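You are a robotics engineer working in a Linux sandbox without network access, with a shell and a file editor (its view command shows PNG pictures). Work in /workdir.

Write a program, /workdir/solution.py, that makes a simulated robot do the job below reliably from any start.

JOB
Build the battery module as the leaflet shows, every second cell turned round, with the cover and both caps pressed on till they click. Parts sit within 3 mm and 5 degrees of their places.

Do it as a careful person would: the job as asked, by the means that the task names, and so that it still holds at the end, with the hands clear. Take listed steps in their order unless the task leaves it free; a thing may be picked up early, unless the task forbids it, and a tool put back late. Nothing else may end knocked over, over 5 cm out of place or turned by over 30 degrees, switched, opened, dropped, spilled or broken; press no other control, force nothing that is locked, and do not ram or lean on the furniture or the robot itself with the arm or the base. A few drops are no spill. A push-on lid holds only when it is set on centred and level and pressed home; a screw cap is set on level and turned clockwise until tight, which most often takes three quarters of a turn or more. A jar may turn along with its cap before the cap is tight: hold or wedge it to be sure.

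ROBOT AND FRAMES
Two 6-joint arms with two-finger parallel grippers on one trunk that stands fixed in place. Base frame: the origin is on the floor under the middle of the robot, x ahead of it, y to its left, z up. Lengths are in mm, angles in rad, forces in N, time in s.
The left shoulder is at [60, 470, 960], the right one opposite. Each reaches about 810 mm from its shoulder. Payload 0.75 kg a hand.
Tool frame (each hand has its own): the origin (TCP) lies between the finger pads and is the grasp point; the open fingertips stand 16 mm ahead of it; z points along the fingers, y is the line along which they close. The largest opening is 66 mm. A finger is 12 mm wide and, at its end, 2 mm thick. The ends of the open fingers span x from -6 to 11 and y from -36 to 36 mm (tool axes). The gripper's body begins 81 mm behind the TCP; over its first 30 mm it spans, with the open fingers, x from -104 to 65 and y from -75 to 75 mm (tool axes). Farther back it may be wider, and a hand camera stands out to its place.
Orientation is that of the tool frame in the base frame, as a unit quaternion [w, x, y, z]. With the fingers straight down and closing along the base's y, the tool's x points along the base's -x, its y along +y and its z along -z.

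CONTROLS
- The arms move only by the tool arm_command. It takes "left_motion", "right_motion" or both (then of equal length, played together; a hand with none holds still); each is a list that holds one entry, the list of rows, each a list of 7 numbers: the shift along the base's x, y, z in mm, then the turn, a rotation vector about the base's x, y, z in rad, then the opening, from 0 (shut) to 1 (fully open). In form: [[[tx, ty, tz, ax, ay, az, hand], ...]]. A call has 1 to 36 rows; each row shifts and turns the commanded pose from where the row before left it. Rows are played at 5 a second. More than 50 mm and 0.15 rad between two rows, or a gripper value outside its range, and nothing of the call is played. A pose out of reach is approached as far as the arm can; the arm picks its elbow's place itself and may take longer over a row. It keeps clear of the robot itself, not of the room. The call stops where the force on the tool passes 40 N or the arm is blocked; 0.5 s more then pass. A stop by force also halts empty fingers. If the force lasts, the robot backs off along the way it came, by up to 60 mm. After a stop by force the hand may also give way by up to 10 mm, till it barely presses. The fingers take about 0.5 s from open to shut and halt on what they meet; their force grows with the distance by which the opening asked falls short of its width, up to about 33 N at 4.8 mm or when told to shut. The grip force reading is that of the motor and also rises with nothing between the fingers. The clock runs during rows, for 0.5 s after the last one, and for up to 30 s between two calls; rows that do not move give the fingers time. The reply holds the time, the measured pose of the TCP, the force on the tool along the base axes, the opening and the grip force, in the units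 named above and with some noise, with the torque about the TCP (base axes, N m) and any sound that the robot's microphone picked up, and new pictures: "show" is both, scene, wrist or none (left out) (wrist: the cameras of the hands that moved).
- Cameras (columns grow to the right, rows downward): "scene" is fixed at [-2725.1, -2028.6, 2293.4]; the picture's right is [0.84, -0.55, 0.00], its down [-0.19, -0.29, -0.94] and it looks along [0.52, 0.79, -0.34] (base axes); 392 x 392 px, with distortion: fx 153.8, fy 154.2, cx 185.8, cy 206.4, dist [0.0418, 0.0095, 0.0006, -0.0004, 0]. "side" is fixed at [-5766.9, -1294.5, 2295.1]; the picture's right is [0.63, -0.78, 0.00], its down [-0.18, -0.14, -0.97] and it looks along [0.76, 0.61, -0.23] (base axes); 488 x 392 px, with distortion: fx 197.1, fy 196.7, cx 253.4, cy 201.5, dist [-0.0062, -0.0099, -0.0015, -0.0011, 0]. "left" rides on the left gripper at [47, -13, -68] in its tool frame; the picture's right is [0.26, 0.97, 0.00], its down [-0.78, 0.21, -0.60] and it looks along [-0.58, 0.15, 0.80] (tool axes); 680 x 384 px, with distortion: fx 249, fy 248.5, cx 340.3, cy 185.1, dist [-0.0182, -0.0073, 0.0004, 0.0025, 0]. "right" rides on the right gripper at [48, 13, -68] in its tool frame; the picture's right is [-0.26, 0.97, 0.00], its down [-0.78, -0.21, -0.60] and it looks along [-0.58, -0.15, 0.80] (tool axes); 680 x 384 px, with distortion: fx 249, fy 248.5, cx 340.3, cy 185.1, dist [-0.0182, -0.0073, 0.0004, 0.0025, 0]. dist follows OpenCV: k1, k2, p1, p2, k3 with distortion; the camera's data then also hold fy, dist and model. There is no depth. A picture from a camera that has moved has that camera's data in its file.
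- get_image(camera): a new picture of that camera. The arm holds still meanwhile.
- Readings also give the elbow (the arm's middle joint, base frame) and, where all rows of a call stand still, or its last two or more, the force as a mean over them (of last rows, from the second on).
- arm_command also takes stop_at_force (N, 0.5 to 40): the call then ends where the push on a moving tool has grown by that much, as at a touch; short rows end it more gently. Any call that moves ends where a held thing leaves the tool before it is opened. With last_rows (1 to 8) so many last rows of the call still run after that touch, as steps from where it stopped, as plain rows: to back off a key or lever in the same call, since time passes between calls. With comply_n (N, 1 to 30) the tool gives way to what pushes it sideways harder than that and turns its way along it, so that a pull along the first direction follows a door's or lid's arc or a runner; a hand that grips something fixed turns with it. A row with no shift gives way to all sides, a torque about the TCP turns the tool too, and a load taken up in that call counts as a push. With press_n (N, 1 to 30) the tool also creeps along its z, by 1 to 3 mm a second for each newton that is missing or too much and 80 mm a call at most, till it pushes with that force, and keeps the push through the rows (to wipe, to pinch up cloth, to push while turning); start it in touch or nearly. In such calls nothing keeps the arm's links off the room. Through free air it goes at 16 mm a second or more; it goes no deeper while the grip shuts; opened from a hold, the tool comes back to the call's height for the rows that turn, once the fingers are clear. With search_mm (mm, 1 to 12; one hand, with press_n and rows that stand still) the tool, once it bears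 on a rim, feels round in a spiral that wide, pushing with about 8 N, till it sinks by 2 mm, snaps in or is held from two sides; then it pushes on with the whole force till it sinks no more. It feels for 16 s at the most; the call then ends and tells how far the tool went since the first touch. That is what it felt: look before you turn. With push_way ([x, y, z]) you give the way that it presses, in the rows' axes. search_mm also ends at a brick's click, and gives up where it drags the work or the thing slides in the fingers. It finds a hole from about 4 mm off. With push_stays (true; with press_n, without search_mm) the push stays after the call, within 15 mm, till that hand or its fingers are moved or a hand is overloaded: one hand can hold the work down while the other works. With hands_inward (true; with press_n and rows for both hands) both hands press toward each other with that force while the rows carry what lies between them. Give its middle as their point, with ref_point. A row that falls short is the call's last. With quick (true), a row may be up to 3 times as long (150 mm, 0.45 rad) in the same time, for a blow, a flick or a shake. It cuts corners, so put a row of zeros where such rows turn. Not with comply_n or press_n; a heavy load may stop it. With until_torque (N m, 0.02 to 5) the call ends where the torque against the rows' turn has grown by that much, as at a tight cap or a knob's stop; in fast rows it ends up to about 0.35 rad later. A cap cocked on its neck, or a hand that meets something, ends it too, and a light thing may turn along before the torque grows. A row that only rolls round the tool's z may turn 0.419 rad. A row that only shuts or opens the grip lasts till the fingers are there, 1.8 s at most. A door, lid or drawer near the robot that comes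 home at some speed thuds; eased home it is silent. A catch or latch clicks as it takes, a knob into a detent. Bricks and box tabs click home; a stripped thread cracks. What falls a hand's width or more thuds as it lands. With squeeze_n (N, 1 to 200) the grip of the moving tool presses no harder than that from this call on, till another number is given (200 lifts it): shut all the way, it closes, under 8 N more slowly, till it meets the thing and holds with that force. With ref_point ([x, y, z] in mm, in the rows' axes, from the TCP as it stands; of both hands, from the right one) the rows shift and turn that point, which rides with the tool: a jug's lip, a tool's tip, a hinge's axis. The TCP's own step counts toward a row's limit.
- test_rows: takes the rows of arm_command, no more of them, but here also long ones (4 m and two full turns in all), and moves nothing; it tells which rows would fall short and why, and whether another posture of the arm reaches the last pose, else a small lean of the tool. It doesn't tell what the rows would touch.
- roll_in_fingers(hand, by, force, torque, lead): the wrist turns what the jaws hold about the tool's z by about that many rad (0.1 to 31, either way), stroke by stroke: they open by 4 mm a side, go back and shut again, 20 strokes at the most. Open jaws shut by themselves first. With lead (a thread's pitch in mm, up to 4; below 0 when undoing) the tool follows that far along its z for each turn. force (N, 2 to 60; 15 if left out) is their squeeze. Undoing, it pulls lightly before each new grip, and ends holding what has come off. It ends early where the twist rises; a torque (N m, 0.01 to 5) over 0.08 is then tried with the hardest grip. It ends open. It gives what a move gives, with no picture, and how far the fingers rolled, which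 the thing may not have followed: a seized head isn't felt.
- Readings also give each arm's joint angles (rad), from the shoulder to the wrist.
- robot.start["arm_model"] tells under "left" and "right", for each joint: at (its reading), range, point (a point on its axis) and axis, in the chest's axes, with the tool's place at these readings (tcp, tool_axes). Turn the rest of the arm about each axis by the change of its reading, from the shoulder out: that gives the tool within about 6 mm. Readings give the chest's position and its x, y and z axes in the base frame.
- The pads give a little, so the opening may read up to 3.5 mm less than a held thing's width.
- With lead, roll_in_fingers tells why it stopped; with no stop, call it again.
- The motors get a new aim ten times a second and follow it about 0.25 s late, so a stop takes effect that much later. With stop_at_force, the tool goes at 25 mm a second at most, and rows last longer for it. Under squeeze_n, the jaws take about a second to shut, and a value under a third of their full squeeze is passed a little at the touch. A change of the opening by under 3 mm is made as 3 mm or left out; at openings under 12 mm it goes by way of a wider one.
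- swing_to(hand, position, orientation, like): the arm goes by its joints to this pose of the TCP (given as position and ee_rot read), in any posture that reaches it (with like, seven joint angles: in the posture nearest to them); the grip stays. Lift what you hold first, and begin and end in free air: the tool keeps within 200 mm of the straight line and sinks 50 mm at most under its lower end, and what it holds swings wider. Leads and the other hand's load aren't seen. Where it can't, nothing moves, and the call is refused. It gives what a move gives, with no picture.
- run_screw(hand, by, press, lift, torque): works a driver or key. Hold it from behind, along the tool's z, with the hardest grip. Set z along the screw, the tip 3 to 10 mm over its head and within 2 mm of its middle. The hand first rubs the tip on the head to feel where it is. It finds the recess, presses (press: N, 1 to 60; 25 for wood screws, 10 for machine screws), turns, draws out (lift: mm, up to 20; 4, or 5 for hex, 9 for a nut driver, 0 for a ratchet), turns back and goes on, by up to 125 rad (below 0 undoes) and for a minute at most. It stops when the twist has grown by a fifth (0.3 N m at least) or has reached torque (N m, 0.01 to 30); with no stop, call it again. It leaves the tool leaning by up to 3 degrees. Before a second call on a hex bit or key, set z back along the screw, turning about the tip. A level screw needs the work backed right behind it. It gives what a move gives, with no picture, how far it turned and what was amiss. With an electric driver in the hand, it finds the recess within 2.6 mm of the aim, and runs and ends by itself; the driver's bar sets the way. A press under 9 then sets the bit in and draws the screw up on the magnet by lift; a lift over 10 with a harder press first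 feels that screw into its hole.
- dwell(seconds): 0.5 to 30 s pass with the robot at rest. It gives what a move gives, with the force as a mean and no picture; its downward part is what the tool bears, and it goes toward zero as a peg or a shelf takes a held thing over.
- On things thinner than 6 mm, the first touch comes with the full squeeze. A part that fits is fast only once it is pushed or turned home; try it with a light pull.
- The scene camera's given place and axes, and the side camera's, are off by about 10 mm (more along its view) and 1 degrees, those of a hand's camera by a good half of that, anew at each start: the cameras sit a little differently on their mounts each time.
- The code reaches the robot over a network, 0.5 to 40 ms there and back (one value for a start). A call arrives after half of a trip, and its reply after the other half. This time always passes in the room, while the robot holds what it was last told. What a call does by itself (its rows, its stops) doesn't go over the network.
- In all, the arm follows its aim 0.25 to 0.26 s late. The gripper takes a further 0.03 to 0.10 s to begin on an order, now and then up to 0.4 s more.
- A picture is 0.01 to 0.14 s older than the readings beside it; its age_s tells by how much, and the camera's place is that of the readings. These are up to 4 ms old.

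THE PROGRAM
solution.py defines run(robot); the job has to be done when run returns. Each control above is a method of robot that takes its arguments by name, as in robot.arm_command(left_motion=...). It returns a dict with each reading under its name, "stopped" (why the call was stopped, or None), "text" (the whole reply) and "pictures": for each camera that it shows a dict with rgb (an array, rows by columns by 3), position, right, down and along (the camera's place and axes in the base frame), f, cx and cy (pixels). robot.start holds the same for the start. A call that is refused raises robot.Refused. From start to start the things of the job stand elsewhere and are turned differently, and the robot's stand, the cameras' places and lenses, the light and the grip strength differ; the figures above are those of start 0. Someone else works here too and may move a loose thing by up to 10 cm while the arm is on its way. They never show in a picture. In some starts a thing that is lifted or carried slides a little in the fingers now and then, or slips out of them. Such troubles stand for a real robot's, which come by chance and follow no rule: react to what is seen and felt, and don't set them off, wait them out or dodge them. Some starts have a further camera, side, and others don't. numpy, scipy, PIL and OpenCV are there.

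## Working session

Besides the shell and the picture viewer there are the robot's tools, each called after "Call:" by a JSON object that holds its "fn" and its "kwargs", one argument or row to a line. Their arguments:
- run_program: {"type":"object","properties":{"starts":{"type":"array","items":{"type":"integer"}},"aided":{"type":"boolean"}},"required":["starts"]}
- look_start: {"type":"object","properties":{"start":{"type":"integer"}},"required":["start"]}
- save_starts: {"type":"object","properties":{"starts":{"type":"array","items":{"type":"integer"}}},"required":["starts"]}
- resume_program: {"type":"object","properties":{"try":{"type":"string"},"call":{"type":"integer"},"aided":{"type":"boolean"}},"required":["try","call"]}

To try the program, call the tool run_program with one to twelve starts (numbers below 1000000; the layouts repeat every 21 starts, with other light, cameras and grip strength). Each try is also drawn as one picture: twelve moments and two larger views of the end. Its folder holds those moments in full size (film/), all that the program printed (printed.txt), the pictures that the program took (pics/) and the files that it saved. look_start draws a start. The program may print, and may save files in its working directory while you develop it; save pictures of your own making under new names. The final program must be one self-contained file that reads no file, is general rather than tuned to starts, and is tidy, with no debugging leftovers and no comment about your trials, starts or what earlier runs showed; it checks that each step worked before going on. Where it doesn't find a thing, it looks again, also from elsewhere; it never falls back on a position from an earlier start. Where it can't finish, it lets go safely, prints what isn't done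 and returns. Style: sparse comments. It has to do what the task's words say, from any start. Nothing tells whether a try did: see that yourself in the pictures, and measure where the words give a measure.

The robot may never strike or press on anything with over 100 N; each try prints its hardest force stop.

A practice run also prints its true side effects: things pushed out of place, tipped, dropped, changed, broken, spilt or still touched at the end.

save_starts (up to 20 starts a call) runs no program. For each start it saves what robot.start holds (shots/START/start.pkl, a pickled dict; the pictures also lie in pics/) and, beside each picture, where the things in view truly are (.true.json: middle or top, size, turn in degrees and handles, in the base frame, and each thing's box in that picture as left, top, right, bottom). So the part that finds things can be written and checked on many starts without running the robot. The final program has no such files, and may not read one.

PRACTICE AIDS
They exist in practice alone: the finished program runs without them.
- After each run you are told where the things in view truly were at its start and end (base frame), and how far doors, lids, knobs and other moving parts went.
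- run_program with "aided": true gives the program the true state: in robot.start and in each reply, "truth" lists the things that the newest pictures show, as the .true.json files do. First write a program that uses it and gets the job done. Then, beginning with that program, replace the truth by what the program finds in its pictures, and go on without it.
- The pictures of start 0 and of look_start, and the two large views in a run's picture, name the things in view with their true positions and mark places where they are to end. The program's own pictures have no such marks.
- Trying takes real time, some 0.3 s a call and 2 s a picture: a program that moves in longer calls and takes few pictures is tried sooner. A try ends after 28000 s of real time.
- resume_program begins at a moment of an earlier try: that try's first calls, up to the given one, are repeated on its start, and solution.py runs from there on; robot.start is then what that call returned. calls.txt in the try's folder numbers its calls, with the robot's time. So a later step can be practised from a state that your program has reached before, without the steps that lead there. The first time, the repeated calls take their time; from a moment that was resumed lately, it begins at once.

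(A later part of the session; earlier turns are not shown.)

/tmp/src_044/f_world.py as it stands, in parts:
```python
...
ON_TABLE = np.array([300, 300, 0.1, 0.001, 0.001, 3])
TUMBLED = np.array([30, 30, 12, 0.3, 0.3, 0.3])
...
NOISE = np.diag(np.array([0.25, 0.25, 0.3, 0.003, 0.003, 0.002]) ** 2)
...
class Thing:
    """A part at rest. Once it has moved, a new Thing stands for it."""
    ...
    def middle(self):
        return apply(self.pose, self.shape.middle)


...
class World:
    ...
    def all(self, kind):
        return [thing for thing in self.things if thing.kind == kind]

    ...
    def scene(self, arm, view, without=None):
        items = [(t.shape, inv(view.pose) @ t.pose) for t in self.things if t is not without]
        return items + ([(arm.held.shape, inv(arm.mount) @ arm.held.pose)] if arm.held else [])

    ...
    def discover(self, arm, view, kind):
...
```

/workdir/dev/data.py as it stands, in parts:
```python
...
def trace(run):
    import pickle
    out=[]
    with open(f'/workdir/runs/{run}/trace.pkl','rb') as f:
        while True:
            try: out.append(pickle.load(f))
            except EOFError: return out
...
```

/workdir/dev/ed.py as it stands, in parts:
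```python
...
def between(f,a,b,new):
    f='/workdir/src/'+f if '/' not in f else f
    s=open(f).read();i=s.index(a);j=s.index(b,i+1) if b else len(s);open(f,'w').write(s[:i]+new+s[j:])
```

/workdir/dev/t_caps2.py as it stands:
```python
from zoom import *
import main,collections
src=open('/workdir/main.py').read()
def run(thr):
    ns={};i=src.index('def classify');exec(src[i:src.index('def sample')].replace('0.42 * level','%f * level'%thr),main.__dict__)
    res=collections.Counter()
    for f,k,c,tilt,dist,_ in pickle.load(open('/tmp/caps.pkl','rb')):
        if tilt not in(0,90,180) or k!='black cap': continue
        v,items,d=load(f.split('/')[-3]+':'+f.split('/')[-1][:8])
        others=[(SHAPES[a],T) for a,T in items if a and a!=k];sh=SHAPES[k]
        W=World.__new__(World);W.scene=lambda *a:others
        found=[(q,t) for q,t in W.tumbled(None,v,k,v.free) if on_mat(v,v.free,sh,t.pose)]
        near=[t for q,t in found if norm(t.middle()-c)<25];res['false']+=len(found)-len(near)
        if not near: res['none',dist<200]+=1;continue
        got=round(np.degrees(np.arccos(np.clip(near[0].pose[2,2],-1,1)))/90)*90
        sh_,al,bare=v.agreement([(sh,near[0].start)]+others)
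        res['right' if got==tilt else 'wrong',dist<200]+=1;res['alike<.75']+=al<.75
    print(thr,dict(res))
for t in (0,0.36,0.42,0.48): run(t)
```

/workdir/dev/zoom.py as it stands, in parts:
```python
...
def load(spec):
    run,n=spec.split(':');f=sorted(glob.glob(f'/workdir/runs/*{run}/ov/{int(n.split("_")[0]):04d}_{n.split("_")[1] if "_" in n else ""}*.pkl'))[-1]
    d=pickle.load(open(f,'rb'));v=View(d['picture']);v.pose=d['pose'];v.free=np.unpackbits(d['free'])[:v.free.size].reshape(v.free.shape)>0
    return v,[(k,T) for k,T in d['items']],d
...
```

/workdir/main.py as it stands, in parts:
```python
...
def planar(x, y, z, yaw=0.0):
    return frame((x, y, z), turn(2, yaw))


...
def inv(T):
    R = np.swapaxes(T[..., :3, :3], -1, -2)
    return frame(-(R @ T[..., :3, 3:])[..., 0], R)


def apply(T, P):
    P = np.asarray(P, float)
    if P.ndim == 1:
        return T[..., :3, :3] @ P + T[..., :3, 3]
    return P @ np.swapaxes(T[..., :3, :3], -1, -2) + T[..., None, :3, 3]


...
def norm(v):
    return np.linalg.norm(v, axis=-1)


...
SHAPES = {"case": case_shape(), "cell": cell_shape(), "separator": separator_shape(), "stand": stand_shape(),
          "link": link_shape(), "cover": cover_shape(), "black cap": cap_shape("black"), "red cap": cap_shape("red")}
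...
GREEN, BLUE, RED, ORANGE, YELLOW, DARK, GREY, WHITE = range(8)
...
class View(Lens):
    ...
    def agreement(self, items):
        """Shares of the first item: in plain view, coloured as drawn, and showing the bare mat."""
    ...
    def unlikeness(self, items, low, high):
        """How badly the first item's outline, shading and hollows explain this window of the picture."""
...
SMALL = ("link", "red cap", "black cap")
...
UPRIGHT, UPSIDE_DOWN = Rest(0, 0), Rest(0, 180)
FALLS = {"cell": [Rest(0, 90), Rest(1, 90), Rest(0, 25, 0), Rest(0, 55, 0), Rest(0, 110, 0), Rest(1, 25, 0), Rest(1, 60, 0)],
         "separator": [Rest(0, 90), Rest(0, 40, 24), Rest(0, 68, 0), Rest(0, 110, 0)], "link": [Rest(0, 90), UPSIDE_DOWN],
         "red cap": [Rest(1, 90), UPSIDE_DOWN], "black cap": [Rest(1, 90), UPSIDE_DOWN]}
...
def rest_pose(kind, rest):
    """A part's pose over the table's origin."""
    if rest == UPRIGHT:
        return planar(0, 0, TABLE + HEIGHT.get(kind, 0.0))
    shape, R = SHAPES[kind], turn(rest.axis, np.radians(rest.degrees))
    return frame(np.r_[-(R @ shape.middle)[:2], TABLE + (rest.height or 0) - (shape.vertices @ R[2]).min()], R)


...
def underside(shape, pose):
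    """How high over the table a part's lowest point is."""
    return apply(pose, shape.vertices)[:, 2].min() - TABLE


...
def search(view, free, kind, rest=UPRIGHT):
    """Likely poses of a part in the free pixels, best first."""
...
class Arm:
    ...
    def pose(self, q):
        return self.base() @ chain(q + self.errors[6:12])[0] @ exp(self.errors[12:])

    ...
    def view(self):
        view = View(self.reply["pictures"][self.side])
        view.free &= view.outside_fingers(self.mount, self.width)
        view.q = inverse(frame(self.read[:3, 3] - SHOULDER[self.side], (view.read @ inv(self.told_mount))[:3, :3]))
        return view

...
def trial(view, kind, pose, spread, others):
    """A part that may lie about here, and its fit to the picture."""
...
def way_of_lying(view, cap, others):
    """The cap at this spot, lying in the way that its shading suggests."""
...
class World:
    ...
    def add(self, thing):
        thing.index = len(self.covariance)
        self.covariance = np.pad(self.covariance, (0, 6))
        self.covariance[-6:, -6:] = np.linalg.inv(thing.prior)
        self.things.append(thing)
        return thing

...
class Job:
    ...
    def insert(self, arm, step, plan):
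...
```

```bash
cd /workdir/dev; cat > /tmp/t3.py <<'E'
import sys;sys.path.insert(0,'/workdir/dev')
from zoom import *
for f,k,c,tilt,dist,_ in pickle.load(open('/tmp/caps.pkl','rb')):
    if tilt!=90: continue
    spec=f.split('/')[-3]+':'+f.split('/')[-1][:8];v,items,d=load(spec)
    others=[(SHAPES[a],T) for a,T in items if a and a!=k];sh=SHAPES[k];s=''
    for rest in [UPRIGHT]+FALLS[k]:
        for q,p in search(v,v.free,k,rest)[:1]:
            thing,fit=trial(v,k,p,ON_TABLE,others)
            if fit:
                shown,alike,_=v.agreement([(sh,fit.pose)]+others);s+=' | %d: %.2f/%d sh %.2f al %.2f'%(rest.degrees,fit.match,fit.hits,shown,alike)
    if fit:
        w=way_of_lying(v,thing,others);f2=v.fit(sh,w.start,np.eye(6)*1e-4,others,(3,));s+=' => %.0f %.2f'%(np.degrees(np.arccos(np.clip(w.pose[2,2],-1,1))),f2.match)
    print(spec[9:17],k[:3],round(dist),s)
E
python3 /tmp/t3.py
```

```text
100:0034 red 297  | 0: 0.97/35 sh 1.00 al 0.92 | 90: 1.00/46 sh 0.95 al 0.94 | 180: 0.65/34 sh 1.01 al 0.93 => 90 1.00
100:0036 red 225  | 0: 0.56/40 sh 1.00 al 0.83 | 90: 1.00/71 sh 0.97 al 0.92 | 180: 0.53/45 sh 0.99 al 0.86 => 90 1.00
126:0548 bla 226  | 0: 0.75/33 sh 0.99 al 0.88 | 90: 1.00/53 sh 0.95 al 0.90 | 180: 0.70/42 sh 1.00 al 0.89 => 90 1.00
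126:0550 bla 152  | 0: 0.51/57 sh 1.00 al 0.89 | 90: 0.61/71 sh 0.96 al 0.93 | 180: 0.58/66 sh 1.00 al 0.93 => 90 0.99
127:0531 bla 152  | 0: 0.61/66 sh 1.00 al 0.93 | 90: 0.60/75 sh 0.95 al 0.95 | 180: 0.43/63 sh 1.00 al 0.95 => 90 0.99
128:0412 red 146  | 0: 0.47/66 sh 0.99 al 0.88 | 90: 0.79/122 sh 1.00 al 0.89 | 180: 0.38/52 sh 0.98 al 0.94 => 90 0.76
129:0613 red 247  | 0: 0.83/49 sh 1.00 al 0.92 | 90: 0.73/48 sh 0.95 al 0.95 | 180: 0.78/54 sh 1.01 al 0.94 => 90 0.99
129:0615 red 151  | 0: 0.56/63 sh 1.00 al 0.91 | 90: 0.42/62 sh 0.99 al 0.93 | 180: 0.50/71 sh 1.00 al 0.94 => 90 0.92
129:0628 red 143  | 0: 0.42/56 sh 1.00 al 0.79 | 90: 0.86/129 sh 0.96 al 0.91 | 180: 0.36/59 sh 1.00 al 0.84 => 90 0.85
129:0631 red 138  | 0: 0.64/81 sh 0.98 al 0.91 | 90: 0.52/71 sh 0.98 al 0.88 | 180: 0.50/56 sh 0.98 al 0.96 => 90 1.00
131:0388 red 229  | 0: 0.65/30 sh 1.00 al 0.89 | 90: 0.72/40 sh 0.94 al 0.87 | 180: 0.63/44 sh 1.00 al 0.91 => 90 0.99
131:0390 red 141  | 0: 0.56/69 sh 1.00 al 0.85 | 90: 0.57/80 sh 0.96 al 0.88 | 180: 0.45/68 sh 1.00 al 0.89 => 90 0.96
131:0405 red 143  | 0: 0.52/73 sh 1.00 al 0.84 | 90: 0.89/184 sh 0.98 al 0.90 | 180: 0.51/78 sh 1.00 al 0.88 => 90 0.87
131:0407 red 137  | 0: 0.46/72 sh 1.00 al 0.86 | 90: 0.92/124 sh 1.00 al 0.88 | 180: 0.48/84 sh 0.99 al 0.91 => 90 0.92
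131:0422 red 146  | 0: 0.50/69 sh 0.99 al 0.89 | 90: 0.53/73 sh 0.97 al 0.89 | 180: 0.49/65 sh 0.99 al 0.94 => 90 0.94
132:0554 bla 223  | 0: 0.62/44 sh 1.00 al 0.89 | 90: 0.56/38 sh 0.95 al 0.91 | 180: 0.64/58 sh 1.00 al 0.91 => 90 1.00
132:0560 bla 218  | 0: 0.95/21 sh 0.44 al 0.95 | 90: 1.00/23 sh 0.43 al 0.98 | 180: 0.95/26 sh 0.45 al 0.96 => 90 1.00
132:0562 bla 136  | 0: 0.50/69 sh 0.99 al 0.93 | 90: 0.95/113 sh 1.00 al 0.97 | 180: 0.51/60 sh 0.98 al 0.97 => 90 0.87
133:0483 bla 301  | 0: 0.90/44 sh 1.01 al 0.90 | 90: 0.69/36 sh 0.95 al 0.94 | 180: 0.88/45 sh 1.00 al 0.93 => 90 1.00
133:0485 bla 133  | 0: 0.62/53 sh 1.00 al 0.92 | 90: 0.35/36 sh 0.97 al 0.90 | 180: 0.64/59 sh 1.00 al 0.96 => 90 0.95
133:0488 bla 136  | 0: 0.46/63 sh 1.00 al 0.87 | 90: 0.59/77 sh 0.96 al 0.91 | 180: 0.50/66 sh 1.00 al 0.91 => 90 0.95
133:0529 red 231  | 0: 0.59/39 sh 1.00 al 0.82 | 90: 0.62/50 sh 1.00 al 0.85 | 180: 0.52/42 sh 1.00 al 0.85 => 90 0.95
133:0534 red 254  | 0: 0.76/54 sh 1.00 al 0.89 | 90: 0.98/81 sh 1.00 al 0.91 | 180: 0.60/55 sh 1.00 al 0.91 => 90 1.00
133:0536 red 158  | 0: 0.75/90 sh 1.00 al 0.93 | 90: 0.50/60 sh 0.95 al 0.95 | 180: 0.58/79 sh 1.00 al 0.96 => 90 0.98
133:0538 red 161  | 0: 0.56/67 sh 1.00 al 0.88 | 90: 0.53/69 sh 0.99 al 0.93 | 180: 0.46/59 sh 1.00 al 0.91 => 90 0.94
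133:0540 red 232  | 0: 0.71/32 sh 1.01 al 0.90 | 90: 0.64/46 sh 0.96 al 0.88 | 180: 0.67/47 sh 1.00 al 0.91 => 90 0.98
133:0542 red 160  | 0: 0.49/58 sh 1.00 al 0.88 | 90: 0.54/71 sh 0.99 al 0.93 | 180: 0.50/64 sh 1.00 al 0.92 => 90 0.94
133:0545 red 167  | 0: 0.53/55 sh 1.00 al 0.82 | 90: 0.89/98 sh 0.96 al 0.93 | 180: 0.49/49 sh 1.00 al 0.86 => 90 0.90
133:0548 red 159  | 0: 0.77/100 sh 1.00 al 0.93 | 90: 0.42/51 sh 0.96 al 0.96 | 180: 0.59/76 sh 1.00 al 0.96 => 90 0.98
133:0550 red 163  | 0: 0.77/93 sh 1.00 al 0.92 | 90: 0.46/54 sh 0.95 al 0.96 | 180: 0.62/80 sh 1.00 al 0.96 => 90 0.97
133:0974 red 154  | 0: 0.71/93 sh 1.00 al 0.92 | 90: 0.46/56 sh 0.94 al 0.95 | 180: 0.53/67 sh 1.00 al 0.95 => 90 0.99
```

```bash
cd /workdir/dev; cat > /tmp/e1.py <<'E'
import sys;sys.path.insert(0,'/workdir/dev')
from ed import *
between('f_world.py','def trial(','class World:','''def trial(view, kind, pose, spread, others):
    """How well a part that lies about here fits the picture, and that part."""
    shape, close = SHAPES[kind], norm(pose[:3, 3] - view.pose[:3, 3]) < 200
    limits = np.linalg.inv(Thing(kind, pose, np.minimum(spread, TUMBLED / 2) + NOISE.diagonal() ** 0.5).prior)
    reaches = (24, 12, 6, 3, 3) if kind not in SMALL else (12, 6, 3, 3) if close else (6, 3, 3)
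    fit = view.fit(shape, inv(view.pose) @ pose, limits, others, reaches)
    if fit is None or fit.hits < 20 or underside(shape, view.pose @ fit.pose) < -6:
        return 0.0, None
    thing = Thing(kind, view.pose @ fit.pose if spread is TUMBLED else pose, spread)
    thing.start, thing.spotted = fit.pose, norm(apply(fit.pose, shape.middle))
    shown, alike, _ = view.agreement([(shape, fit.pose)] + others)
    return fit.match * min(alike + 0.1, 1) * min(shown + 0.6, 1) + 0.1 - 0.06 * (spread is TUMBLED), thing


def way_of_lying(view, merit, cap, others):
    """The cap at this spot, lying in the way that its shading suggests, and how well it fits."""
    shape, options = cap.shape, [(9.0, merit, cap)]
    x, y, _ = apply(view.pose @ cap.start, shape.middle)
    window = view.window(shape, cap.start, 12)
    for rest in [UPRIGHT] + FALLS[cap.kind]:
        for yaw in np.arange(8 if rest.degrees == 90 else 1) * np.pi / 4:
            fits, other = trial(view, cap.kind, planar(x, y, 0, yaw) @ rest_pose(cap.kind, rest), ON_TABLE, others)
            if fits > 0.58:
                options.append((view.unlikeness([(shape, other.start)] + others, *window) - fits / 2, max(fits, merit), other))
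    return min(options, key=lambda option: option[0])[1:]


''')
between('f_world.py','''        shape, others, found = SHAPES[kind], self.scene(arm, view), []
        for rest in [UPRIGHT] + FALLS.get(kind, []):''','    def discover(','''        others = self.scene(arm, view)
        found = [trial(view, kind, pose, spread, others)
                 for rest in [UPRIGHT] + FALLS.get(kind, []) for _, pose in search(view, free, kind, rest)[:3]
                 for spread in [ON_TABLE] * (rest.height is None) + [TUMBLED] * (kind not in SMALL)]
        found = [(merit, thing) for merit, thing in found if merit > 0.55]
        if SHAPES[kind].turns:
            return found
        return [way_of_lying(view, merit, thing, others) for merit, thing in found
                if all(merit >= other or norm(thing.middle() - rival.middle()) > 20 for other, rival in found)]

''')
E
cat ed.py; python3 /tmp/e1.py; sed -n '/^def trial/,/^class World/p;/    def tumbled/,/    def discover/p' ../src/f_world.py | head -70; python3 build.py; sed -i 's/ or k!=.black cap.: continue/: continue/; s/for q,t in W.tumbled(None,v,k,v.free) if on_mat/for q,t in W.tumbled(None,v,k,v.free) if q>0.74 and on_mat/; s/for t in (0,0.36,0.42,0.48)/for t in (0.42,)/' t_caps2.py; time python3 t_caps2.py
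```

```text
def sub(f,a,b,n=1):
    f='/workdir/src/'+f if '/' not in f else f
    s=open(f).read();assert s.count(a)>=1,(f,a);open(f,'w').write(s.replace(a,b,n))
def between(f,a,b,new):
    f='/workdir/src/'+f if '/' not in f else f
    s=open(f).read();i=s.index(a);j=s.index(b,i+1) if b else len(s);open(f,'w').write(s[:i]+new+s[j:])
def trial(view, kind, pose, spread, others):
    """How well a part that lies about here fits the picture, and that part."""
    shape, close = SHAPES[kind], norm(pose[:3, 3] - view.pose[:3, 3]) < 200
    limits = np.linalg.inv(Thing(kind, pose, np.minimum(spread, TUMBLED / 2) + NOISE.diagonal() ** 0.5).prior)
    reaches = (24, 12, 6, 3, 3) if kind not in SMALL else (12, 6, 3, 3) if close else (6, 3, 3)
    fit = view.fit(shape, inv(view.pose) @ pose, limits, others, reaches)
    if fit is None or fit.hits < 20 or underside(shape, view.pose @ fit.pose) < -6:
        return 0.0, None
    thing = Thing(kind, view.pose @ fit.pose if spread is TUMBLED else pose, spread)
    thing.start, thing.spotted = fit.pose, norm(apply(fit.pose, shape.middle))
    shown, alike, _ = view.agreement([(shape, fit.pose)] + others)
    return fit.match * min(alike + 0.1, 1) * min(shown + 0.6, 1) + 0.1 - 0.06 * (spread is TUMBLED), thing


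def way_of_lying(view, merit, cap, others):
    """The cap at this spot, lying in the way that its shading suggests, and how well it fits."""
    shape, options = cap.shape, [(9.0, merit, cap)]
    x, y, _ = apply(view.pose @ cap.start, shape.middle)
    window = view.window(shape, cap.start, 12)
    for rest in [UPRIGHT] + FALLS[cap.kind]:
        for yaw in np.arange(8 if rest.degrees == 90 else 1) * np.pi / 4:
            fits, other = trial(view, cap.kind, planar(x, y, 0, yaw) @ rest_pose(cap.kind, rest), ON_TABLE, others)
            if fits > 0.58:
                options.append((view.unlikeness([(shape, other.start)] + others, *window) - fits / 2, max(fits, merit), other))
    return min(options, key=lambda option: option[0])[1:]


class World:
    def tumbled(self, arm, view, kind, free):
        """Parts in any pose, each fitted both as lying on the table and as leaning, with how well they fit."""
        others = self.scene(arm, view)
        found = [trial(view, kind, pose, spread, others)
                 for rest in [UPRIGHT] + FALLS.get(kind, []) for _, pose in search(view, free, kind, rest)[:3]
                 for spread in [ON_TABLE] * (rest.height is None) + [TUMBLED] * (kind not in SMALL)]
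        found = [(merit, thing) for merit, thing in found if merit > 0.55]
        if SHAPES[kind].turns:
            return found
        return [way_of_lying(view, merit, thing, others) for merit, thing in found
                if all(merit >= other or norm(thing.middle() - rival.middle()) > 20 for other, rival in found)]

    def discover(self, arm, view, kind):
0.42 {'false': 0, ('right', np.False_): 28, 'alike<.75': np.int64(0), ('right', np.True_): 33, ('wrong', np.False_): 1, ('none', np.False_): 2}
real	0m29.973s
user	0m29.582s
sys	0m0.838s
```

```bash
cd /workdir/dev; cat sol_drop.py inject.py sol_std.py; cat rec.py | head -30
grep -l "moved" ../runs/04[134]_*/log.txt | wc -l; grep -h -B1 -A4 " moved" ../runs/044_start20{16,17,18,19,20,21,34}/log.txt | cut -c1-150 | head -40
```

```text
import sys
sys.path.insert(0,'/workdir/dev')
from shim import *
from inject import Dropper
ODDS={'cell':.22,'separator':.4,'link':.25,'cover':.2,'red cap':.7,'black cap':.7}
def run(robot):
    D=Dropper(robot);job,S,resumed=begin(D);D.job=job
    rng=np.random.default_rng(int(os.getcwd().split('_start')[-1]));stuck=[]
    if not resumed: job.survey()
    dbg('lacking',job.world.lacking())
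    for step in job.steps:
        if step.done or any(not s.done for s in step.on): continue
        D.left=int(rng.integers(4,30)) if rng.random()<ODDS[step.kind] else None
        try: job.achieve(step)
        except Exception as e:
            dbg('STUCK',str(e) if isinstance(e,Stuck) else traceback.format_exc());stuck.append(step.name);D.left=None;job.leave()
            if len(stuck)>1: break
    job.leave()
    dbg('FINISHED',stuck);print('finished',stuck)
"""practice only: opens the fingers in mid-move, to try the recovery from drops"""
import numpy as np
class Dropper:
    def __init__(s,robot): s.r=robot;s.start=robot.start;s.Refused=robot.Refused;s.left=None;s.job=None
    def __getattr__(s,k): return getattr(s.r,k)
    def arm_command(s,**kw):
        key=[k for k in kw if k.endswith('_motion')][0];side=key[:-7];rows=kw[key][0]
        arm=s.job and next(a for a in s.job.arms if a.side==side)
        if s.left is None or not arm.held or not arm.held.firm or rows[-1][6]>0: return s.r.arm_command(**kw)
        if s.left>=len(rows):
            s.left-=len(rows);return s.r.arm_command(**kw)
        k,s.left=s.left,None;w=min((arm.width+7)/66,1)
        rows=rows[:k]+[r[:6]+[w] for r in (rows[k:k+2]+[[0.]*7]*2)[:2]]
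        s.r.arm_command(show='none',**{key:[rows[:36]]})
        s.r.arm_command(show='none',**{key:[[[0.]*6+[w]]*3]})
        r=s.r.arm_command(show='none',**{key:[[[0.]*7]*4]});r=dict(r);r['stopped']='INJECTED: the held thing left the tool'
        return r
import sys
sys.path.insert(0,'/workdir/dev')
from shim import *
def run(robot):
    job,S,resumed=begin(robot)
    try:
        if not resumed: job.survey()
        dbg('lacking',job.world.lacking(),[b[0][:3,3] for b in job.world.boards])
        for step in job.steps:
            if not step.done: job.achieve(step)
        job.leave()
        dbg('FINISHED');print('finished')
    except Exception: dbg(traceback.format_exc());print(traceback.format_exc()[-40:])
"""per drop: how the recovery went"""
import sys,glob,re
for d in sorted(glob.glob(f'/workdir/runs/{sys.argv[1]}*_start*')):
    out=[];on=False;step=None
    for l in open(d+'/log.txt'):
        w=l.split()
        if len(w)<2: continue
        if w[1]=='DROPPED': out.append(f'\n  {w[0]} {w[2]}:');on=True
        elif on:
            if w[1]=='hunt': out.append('h')
            if w[1]=='pick': out.append('p%s%s%s'%('L' if 'LYING' in l else '','>' if 'False' in l else '',re.search(r'tilt \S+ (\S+)',l)[1].replace('.00','')))
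            if w[1] in('moved','coax','tipped','UNDO','STUCK'): out.append(w[1])
            if w[1]=='TROUBLE' and 'INJ' not in l: out.append('!'+' '.join(w[2:6]))
            if w[1]=='placed': out.append('OK@'+w[0]);on=False
    import itertools
    print(d[-12:],' '.join(k if n==1 else f'{k}x{n}' for k,n in ((k,len(list(g))) for k,g in itertools.groupby(out)))[:900])
10
```

```bash
cd /workdir/dev; time Q=1 python3 fake.py plain 0:1 4 2>&1 | tail -3 | cut -c1-200
```

```text
    return np.maximum(shoulder_torque(q, weight)[1] - self.strength, 0) * (weight > 0)
                                                      ^^^^^^^^^^^^^
AttributeError: 'Arm' object has no attribute 'strength'
real	0m0.486s
user	0m0.446s
sys	0m0.030s
```

```bash
cd /workdir/dev; sed -n 1,25p fake.py | cut -c1-200; grep -n "def trace" -A6 data.py; cat > /tmp/t4.py <<'E'
import sys;sys.path.insert(0,'/workdir/dev')
from data import *
for d in sorted(glob.glob('/workdir/runs/03[47]_*')+glob.glob('/workdir/runs/04[134]_*')):
    seen={};out=[]
    try: tr=trace(d.split('/')[-1])
    except Exception as e: continue
    near=set()
    for t in tr:
        r=t[3]
        for o in r.get('truth') or []:
            k=o['name'];c=np.array(o['centre'])
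            if k in seen and k not in near and norm((c-seen[k][0])[:2])>8 and abs(c[2]-seen[k][0][2])<3: out.append('%s %d-%d by %.0f'%(k,seen[k][1],t[0],norm(c-seen[k][0])))
            seen[k]=c,t[0]
        for k,(c,_) in seen.items():
            if any(norm(np.array(r[s+'_position'])-c)<50 and r[s+'_width']<45 for s in('left','right')): near.add(k)
    print(d[-13:],out)
print(list(seen))
E
python3 /tmp/t4.py | cut -c1-220
```

```text
"""offline kinematic dry run of the whole job from a run's first checkpoint: fake.py mode seeds run..  (mode: plain, move, lie)"""
import sys;sys.path.insert(0,'/workdir/dev')
from shim import *
import shim
from data import ck
OUT=[];CUR={}
def dbg(*a):
    if a[0]=='pick': OUT.append(f"{a[2][0]}{a[7][5:]}"+('~%.1f'%a[5][0] if a[5][0] else '')+('' if a[6] else '>')+('P' if a[8]==6.4 else '')+a[10][:1])
    if a[0]=='draw in': OUT.append('{%s}'%a[2][6:].replace('0.00','')) 
    if a[0]=='TROUBLE': OUT.append('!'+a[1][:22])
    if os.environ.get('V'): print(*map(fmt,a))
main.dbg=dbg;main.snap=main.checkpoint=lambda *a:None;main.true=lambda s:''
def follow(s,path,learn=0,rest=0,look=False,dragging=False):
    path=np.array(path);P=np.vstack([s.q,path])
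    if path[:,2].min()<0.58 and CUR.get('warn')!='q':OUT.append('[q2 %.2f]'%path[:,2].min());CUR['warn']='q'
    over=s.overload(P[1:],s.weight())*(np.diff(P[:,1])<-1e-3)
    if not dragging and over.max()>1.6: OUT.append('[over %.1f]'%over.max())
    g=room(s,path,hand_balls(s.width,None),solids(CUR['job'].world,CUR.get('skip',[]))).min()
    if g<-4: OUT.append('[hit %.0f]'%g)
    s.q=np.minimum(path[-1],HIGH);CUR['calls']+=1;return True
def grip(s,width,rows=4,look=False):
    s.width=min(width,66) if width else CUR.pop('w',0);return True
class V: pass
def see(s,arm):
    v=V();v.measured=dict.fromkeys(s.world.things,1);v.pose=arm.tool()@arm.mount;v.bare=np.zeros(s.world.mat.shape,bool);return v
28:def trace(run):
29-    import pickle
30-    out=[]
31-    with open(f'/workdir/runs/{run}/trace.pkl','rb') as f:
32-        while True:
33-            try: out.append(pickle.load(f))
34-            except EOFError: return out
s/034_start42 []
s/034_start43 []
s/034_start44 []
s/034_start45 []
s/034_start46 []
s/034_start48 []
s/034_start49 []
s/034_start52 []
s/037_start78 []
s/037_start79 []
s/037_start80 []
s/037_start81 []
s/037_start82 []
s/037_start83 []
s/037_start93 []
s/037_start95 []
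/041_start126 []
/041_start127 []
/041_start128 []
/041_start129 []
/041_start130 []
/041_start131 []
/041_start132 []
/041_start133 []
043_start1003 []
043_start1005 []
044_start2016 []
044_start2017 []
044_start2018 []
044_start2019 []
044_start2020 []
044_start2021 []
044_start2026 []
044_start2034 []
[]
```

```bash
cd /workdir/dev; sed -n 25,80p fake.py | grep -n "ck(\|argv" | cut -c1-220; cat > /tmp/t4.py <<'E'
import sys;sys.path.insert(0,'/workdir/dev')
from data import *
for d in sorted(glob.glob('/workdir/runs/037_*')+glob.glob('/workdir/runs/04[134]_*')):
    seen={};out=[]
    for f in sorted(glob.glob(d+'/ov/*.pkl')):
        r=pickle.load(open(f,'rb'));n=int(f.split('/')[-1][:4])
        for o in r.get('truth') or []:
            k=o['name'];c=np.array(o['centre'])
            if k in seen and 5<norm((c-seen[k][0])[:2])<110 and abs(c[2]-seen[k][0][2])<2 and c[2]<800 and seen[k][2]: out.append('%s %d-%d by %.0f'%(k,seen[k][1],n,norm(c-seen[k][0])))
            seen[k]=c,n,(k not in seen or seen[k][2] and abs(c[2]-seen[k][0][2])<2)
    print(d[-13:],out)
print(list(seen))
E
python3 /tmp/t4.py | cut -c1-220
```

```text
14:def nohunt(s,kind,n=0): raise Stuck('lacking '+kind)
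18:    last=ck(run+'/ck/*')
35:  mode,seeds=sys.argv[1],range(*map(int,sys.argv[2].split(':')))
36:  for run in sys.argv[3:]:
s/037_start78 ['cell separator 24-24 by 60', 'push-on link 24-24 by 101', 'cell separator 24-24 by 61', 'cell separator 30-30 by 60', 'push-on link 30-30 by 101', 'cell separator 30-30 by 61', 'cell separator 32-32 by 60
s/037_start79 ['cell separator 24-24 by 60', 'cell separator 24-24 by 60', 'push-on link 24-24 by 54', 'cell separator 29-29 by 60', 'cell separator 29-29 by 60', 'push-on link 29-29 by 54', 'cell separator 30-30 by 60',
s/037_start80 ['slim prismatic cell 24-24 by 104', 'cell separator 24-24 by 60', 'cell separator 24-24 by 61', 'cell separator 30-30 by 60', 'cell separator 30-30 by 61', 'cell separator 32-32 by 60', 'cell separator 32-
s/037_start81 ['cell separator 24-24 by 59', 'cell separator 24-24 by 61', 'push-on link 24-32 by 97', 'cell separator 32-32 by 59', 'cell separator 32-32 by 61', 'push-on link 32-34 by 97', 'cell separator 34-34 by 59',
s/037_start82 ['slim prismatic cell 23-23 by 101', 'cell separator 23-23 by 60', 'cell separator 23-23 by 60', 'cell separator 28-28 by 60', 'cell separator 28-28 by 60', 'cell separator 29-29 by 60', 'cell separator 29-
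s/037_start83 ['cell separator 24-24 by 60', 'cell separator 24-24 by 60', 'cell separator 34-34 by 60', 'cell separator 34-34 by 60', 'cell separator 35-35 by 60', 'cell separator 35-35 by 60', 'cell separator 35-35 by 
s/037_start93 ['cell separator 23-23 by 60', 'cell separator 23-23 by 60', 'cell separator 28-28 by 60', 'cell separator 28-28 by 60', 'cell separator 29-29 by 60', 'cell separator 29-29 by 60', 'cell separator 29-29 by 
s/037_start95 ['cell separator 24-24 by 60', 'cell separator 24-24 by 60', 'cell separator 32-32 by 60', 'cell separator 32-32 by 60', 'cell separator 33-33 by 60', 'cell separator 33-33 by 60', 'cell separator 33-33 by 
/041_start126 ['cell separator 25-25 by 60', 'cell separator 25-25 by 61', 'cell separator 33-33 by 60', 'cell separator 33-33 by 61', 'cell separator 36-36 by 60', 'cell separator 36-36 by 61', 'cell separator 44-44 by 
/041_start127 ['cell separator 24-24 by 60', 'cell separator 24-24 by 60', 'push-on link 24-24 by 77', 'cell separator 36-36 by 60', 'cell separator 36-36 by 60', 'push-on link 36-36 by 77', 'cell separator 42-42 by 60',
/041_start128 ['cell separator 24-24 by 59', 'cell separator 24-24 by 60', 'push-on link 24-24 by 66', 'cell separator 29-29 by 59', 'cell separator 29-29 by 60', 'push-on link 29-29 by 66', 'cell separator 30-30 by 59',
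/041_start129 ['cell separator 24-24 by 60', 'cell separator 24-24 by 60', 'cell separator 29-29 by 60', 'cell separator 29-29 by 60', 'cell separator 30-30 by 60', 'cell separator 30-30 by 60', 'cell separator 37-37 by 
/041_start130 ['cell separator 24-24 by 59', 'cell separator 24-24 by 61', 'cell separator 29-29 by 59', 'cell separator 29-29 by 61', 'cell separator 32-32 by 59', 'cell separator 32-32 by 61', 'push-on link 32-32 by 79
/041_start131 ['cell separator 24-24 by 59', 'cell separator 24-24 by 60', 'cell separator 31-31 by 59', 'cell separator 31-31 by 60', 'cell separator 33-33 by 59', 'cell separator 33-33 by 60', 'cell separator 33-33 by 
/041_start132 ['cell separator 24-24 by 60', 'cell separator 24-24 by 60', 'cell separator 32-32 by 60', 'cell separator 32-32 by 60', 'cell separator 35-35 by 60', 'cell separator 35-35 by 60', 'cell separator 41-41 by 
/041_start133 ['cell separator 25-25 by 60', 'push-on link 25-25 by 88', 'cell separator 25-25 by 60', 'cell separator 34-34 by 60', 'push-on link 34-34 by 88', 'cell separator 34-34 by 60', 'cell separator 35-35 by 60',
043_start1003 ['cell separator 24-24 by 60', 'cell separator 24-24 by 60', 'push-on link 24-24 by 55', 'cell separator 30-30 by 60', 'cell separator 30-30 by 60', 'push-on link 30-30 by 55', 'cell separator 32-32 by 60',
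043_start1005 ['cell separator 24-24 by 59', 'cell separator 24-24 by 61', 'push-on link 24-30 by 97', 'cell separator 30-30 by 59', 'cell separator 30-30 by 61', 'push-on link 30-31 by 97', 'cell separator 31-31 by 59',
044_start2016 ['cell separator 32-32 by 60', 'cell separator 32-32 by 61', 'cell separator 35-35 by 60', 'cell separator 35-35 by 61', 'cell separator 35-35 by 60', 'cell separator 35-35 by 61', 'cell separator 47-47 by 
044_start2017 ['cell separator 25-25 by 60', 'cell separator 25-25 by 60', 'cell separator 33-33 by 60', 'cell separator 33-33 by 60', 'cell separator 35-35 by 60', 'cell separator 35-35 by 60', 'push-on link 35-35 by 77
044_start2018 ['cell separator 25-25 by 59', 'cell separator 25-25 by 60', 'push-on link 25-25 by 66', 'cell separator 31-31 by 59', 'cell separator 31-31 by 60', 'push-on link 31-31 by 66', 'cell separator 32-32 by 59',
044_start2019 ['cell separator 25-25 by 60', 'cell separator 25-25 by 60', 'cell separator 30-30 by 60', 'cell separator 30-30 by 60', 'cell separator 31-31 by 60', 'cell separator 31-31 by 60', 'cell separator 39-39 by 
044_start2020 ['cell separator 25-25 by 59', 'cell separator 25-25 by 61', 'push-on link 25-30 by 79', 'cell separator 30-30 by 59', 'cell separator 30-30 by 61', 'push-on link 30-33 by 79', 'cell separator 33-33 by 59',
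044_start2021 ['cell separator 25-25 by 60', 'cell separator 25-25 by 60', 'cell separator 30-30 by 60', 'cell separator 30-30 by 60', 'cell separator 33-33 by 60', 'cell separator 33-33 by 60', 'cell separator 33-33 by 
044_start2026 ['slim prismatic cell 25-25 by 82', 'cell separator 25-25 by 61', 'cell separator 25-25 by 60', 'slim prismatic cell 30-30 by 82', 'cell separator 30-30 by 61', 'cell separator 30-30 by 60', 'cell separator
044_start2034 ['cell separator 25-25 by 59', 'cell separator 25-25 by 61', 'push-on link 25-30 by 97', 'cell separator 30-30 by 59', 'cell separator 30-30 by 61', 'push-on link 30-31 by 97', 'cell separator 31-31 by 59',
['slim prismatic cell', 'cell separator', 'push-on link', 'module cover', 'black terminal cap', 'red terminal cap', 'module case', 'separator stand', 'leaflet']
```

```bash
cd /workdir; python3 - <<'E'
import glob
for d in sorted(glob.glob('/workdir/runs/03[47]_*')+glob.glob('/workdir/runs/04[134]_*')):
    L=[l for l in open(d+'/log.txt')];dirty=False;out=[]
    for i,l in enumerate(L):
        w=l.split()
        if len(w)<2: continue
        if w[1] in('DROPPED','set','tipped','coax'): dirty=True
        if w[1]=='placed': dirty=False
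        if w[1]=='pick': last=l
        if w[1]=='moved' and not dirty:
            nxt=[x for x in L[i:] if ' pick ' in x]
            out.append(last[:62]+' -> '+(nxt[0][:62] if nxt else ''))
    if out: print(d[-13:],'\n   '.join(out[:3]))
E
sed -n 14,22p dev/fake.py | cut -c1-200
```

```text
s/034_start44 316 pick link 2-3 right (588.2 -477.5 740.0) cost 0.7 0 0 8 30 -> 319 pick link 2-3 right (497.0 -474.4 740.0) cost 0.7 0 0 8 30
s/037_start79 269 pick link 1-2 right (500.7 -428.1 740.0) cost 6.3 0 8 Fals -> 272 pick link 1-2 right (550.0 -405.3 740.0) cost 6.3 0 8 Fals
/041_start126 444 pick link 2-3 right (462.9 -588.1 740.0) cost 1.1 0 8 True -> 446 pick link 2-3 right (462.3 -587.8 740.0) cost 1.1 0 8 True
/041_start127 460 pick black cap left (643.8 352.6 739.9) cost 1.9 0 8 True  -> 466 pick black cap left (652.2 449.3 740.0) cost 1.9 0 8 True 
   466 pick black cap left (652.2 449.3 740.0) cost 1.9 0 8 True  -> 471 pick black cap left (652.1 448.9 740.0) cost 1.9 0 8 True 
/041_start128 377 pick red cap left (675.1 280.4 740.0) cost 0.8 0 8 True ti -> 380 pick red cap left (627.9 341.6 740.0) cost 0.8 0 8 True ti
/041_start130 225 pick separator 3 right (450.8 -334.8 771.3) cost 8.6 0 3 T -> 227 pick separator 3 right (450.6 -334.7 771.7) cost 8.4 0 8 T
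/041_start133 219 pick separator 3 right (471.0 -464.8 756.9) cost 8.4 0 8 T -> 225 pick separator 3 right (474.6 -403.6 784.2) cost 27.0 0 3 
   225 pick separator 3 right (474.6 -403.6 784.2) cost 27.0 0 3  -> 230 pick separator 3 right (471.3 -465.4 757.2) cost 8.5 0 8 T
043_start1003 464 pick link 3-4 right (411.2 -312.3 740.0) cost 2.9 0 8 True -> 468 pick link 3-4 right (460.9 -240.9 740.0) cost 3.0 0 8 True
    path=np.array(path);P=np.vstack([s.q,path])
    if path[:,2].min()<0.58 and CUR.get('warn')!='q':OUT.append('[q2 %.2f]'%path[:,2].min());CUR['warn']='q'
    over=s.overload(P[1:],s.weight())*(np.diff(P[:,1])<-1e-3)
    if not dragging and over.max()>1.6: OUT.append('[over %.1f]'%over.max())
    g=room(s,path,hand_balls(s.width,None),solids(CUR['job'].world,CUR.get('skip',[]))).min()
    if g<-4: OUT.append('[hit %.0f]'%g)
    s.q=np.minimum(path[-1],HIGH);CUR['calls']+=1;return True
def grip(s,width,rows=4,look=False):
    s.width=min(width,66) if width else CUR.pop('w',0);return True
```

```bash
cd /workdir/dev; time Q=1 python3 fake.py plain 0:1 044_start2019 2>&1 | tail -2 | cut -c1-250; cp sol_drop.py ../solution.py; rm -rf /tmp/src_045; cp -r ../src /tmp/src_045; df -h /workdir | tail -1
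```

```text
             ~~~~~~~~~~~~~~~~~~~~~~~~~~~~~~~~~~~~~~~~^^^
IndexError: list index out of range
/dev/vda        252G   20G   62G  24% /
real	0m0.436s
user	0m0.377s
sys	0m0.048s
```

```bash
cd /workdir/dev; sed -n 38,70p fake.py | cut -c1-220; grep -n "def ck" -A5 data.py
```

```text
def nohunt(s,kind,n=0): raise Stuck('lacking '+kind)
Job.hunt=nohunt
def load(run):
    job=pickle.load(open(sorted(glob.glob(f'/workdir/runs/{run}/ck/*'))[0],'rb'))[1];job.steps=leaflet_steps();job.eyes=[];job.world.fallen=set()
    last=ck(run+'/ck/*')
    for t in job.world.things: t.shape=SHAPES[t.kind];t.stray=False;t.spotted=0
    for k in job.world.lacking():
        for t in last.world.past+last.world.things:
            if t.kind==k and t.loose and k in job.world.lacking() and t.seen>0.3 and all(norm((t.pose-u.pose)[:2,3])>25 for u in job.world.things): job.world.add(Thing(k,t.pose))
    return job
def disturb(job,mode,rng):
    w=job.world;c=[t for t in w.things if t.loose and t.kind not in('stand','separator')] if mode=='move' else w.all(mode[4:] or 'cell')
    t=c[rng.integers(len(c))];w.remove(t)
    for _ in range(500):
        a=rng.uniform(0,7);d=rng.uniform(40,100)*np.array([np.cos(a),np.sin(a),0]);P=shifted(t.pose,d)
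        if mode!='move':
            yaw=np.arctan2(t.pose[1,0],t.pose[0,0])+rng.normal(0,.3 if t.kind=='cell' else 2)+np.pi*rng.integers(2)
            P=planar(*(t.pose[:2,3]+d[:2]*(1 if t.kind!='separator' else 1.6)),0,yaw)@rest_pose(t.kind,FALLS[t.kind][int(os.environ.get('R',0))])
        if clearance(P[None],part_balls(t.kind),solids(w),False)[0]>12 and w.on_table(apply(P,t.shape.vertices)[:,:2]).all() and min(norm(P[:2,3]-p[:2]) for p in SHOULDER.values())<720: break
    w.add(Thing(t.kind,P));return t.kind,P[:2,3].astype(int)
if __name__=='__main__':
  mode,seeds=sys.argv[1],range(*map(int,sys.argv[2].split(':')))
  for run in sys.argv[3:]:
    for seed in seeds:
        job=load(glob.glob(f'/workdir/runs/*_start{run}')[0].split('/')[-1]);CUR.update(job=job,calls=0,warn=None);OUT.clear();t0=time.time();what=''
        if mode!='plain': what=disturb(job,mode,np.random.default_rng(seed*1000+int(run)))
        res='ok'
        try:
            for step in job.steps:
                if what and job.steps.index(step)>max(i for i,s in enumerate(job.steps) if s.kind==what[0]): break
                if what and step.kind!=what[0]:
                    c=[t for t in job.world.all(step.kind) if t.loose]
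                    if c: job.world.remove(c[0])
22:def ck(pattern):
23-    import main
24-    return pickle.load(open(sorted(glob.glob('/workdir/runs/'+pattern))[-1],'rb'))[1]
25-def view_of(job,path):
26-    arm=job.arms['right' in path.split('/')[-1]];v=View(picture(path));v.free&=v.outside_fingers(arm.mount,66)
27-    v.q=inverse(shifted(v.read@inv(arm.told_mount),-SHOULDER[arm.side]));v.pose=arm.pose(v.q)@arm.mount;return arm,v
```

```bash
cd /workdir/dev; time Q=1 python3 fake.py plain 0:1 2019 2>&1 | tail -2 | cut -c1-250; head -3 ../solution.py; grep -c Dropper ../solution.py
```

```text
import sys
sys.path.insert(0,'/workdir/dev')
from shim import *
2
real	1m13.550s
user	1m12.348s
sys	0m1.174s
```

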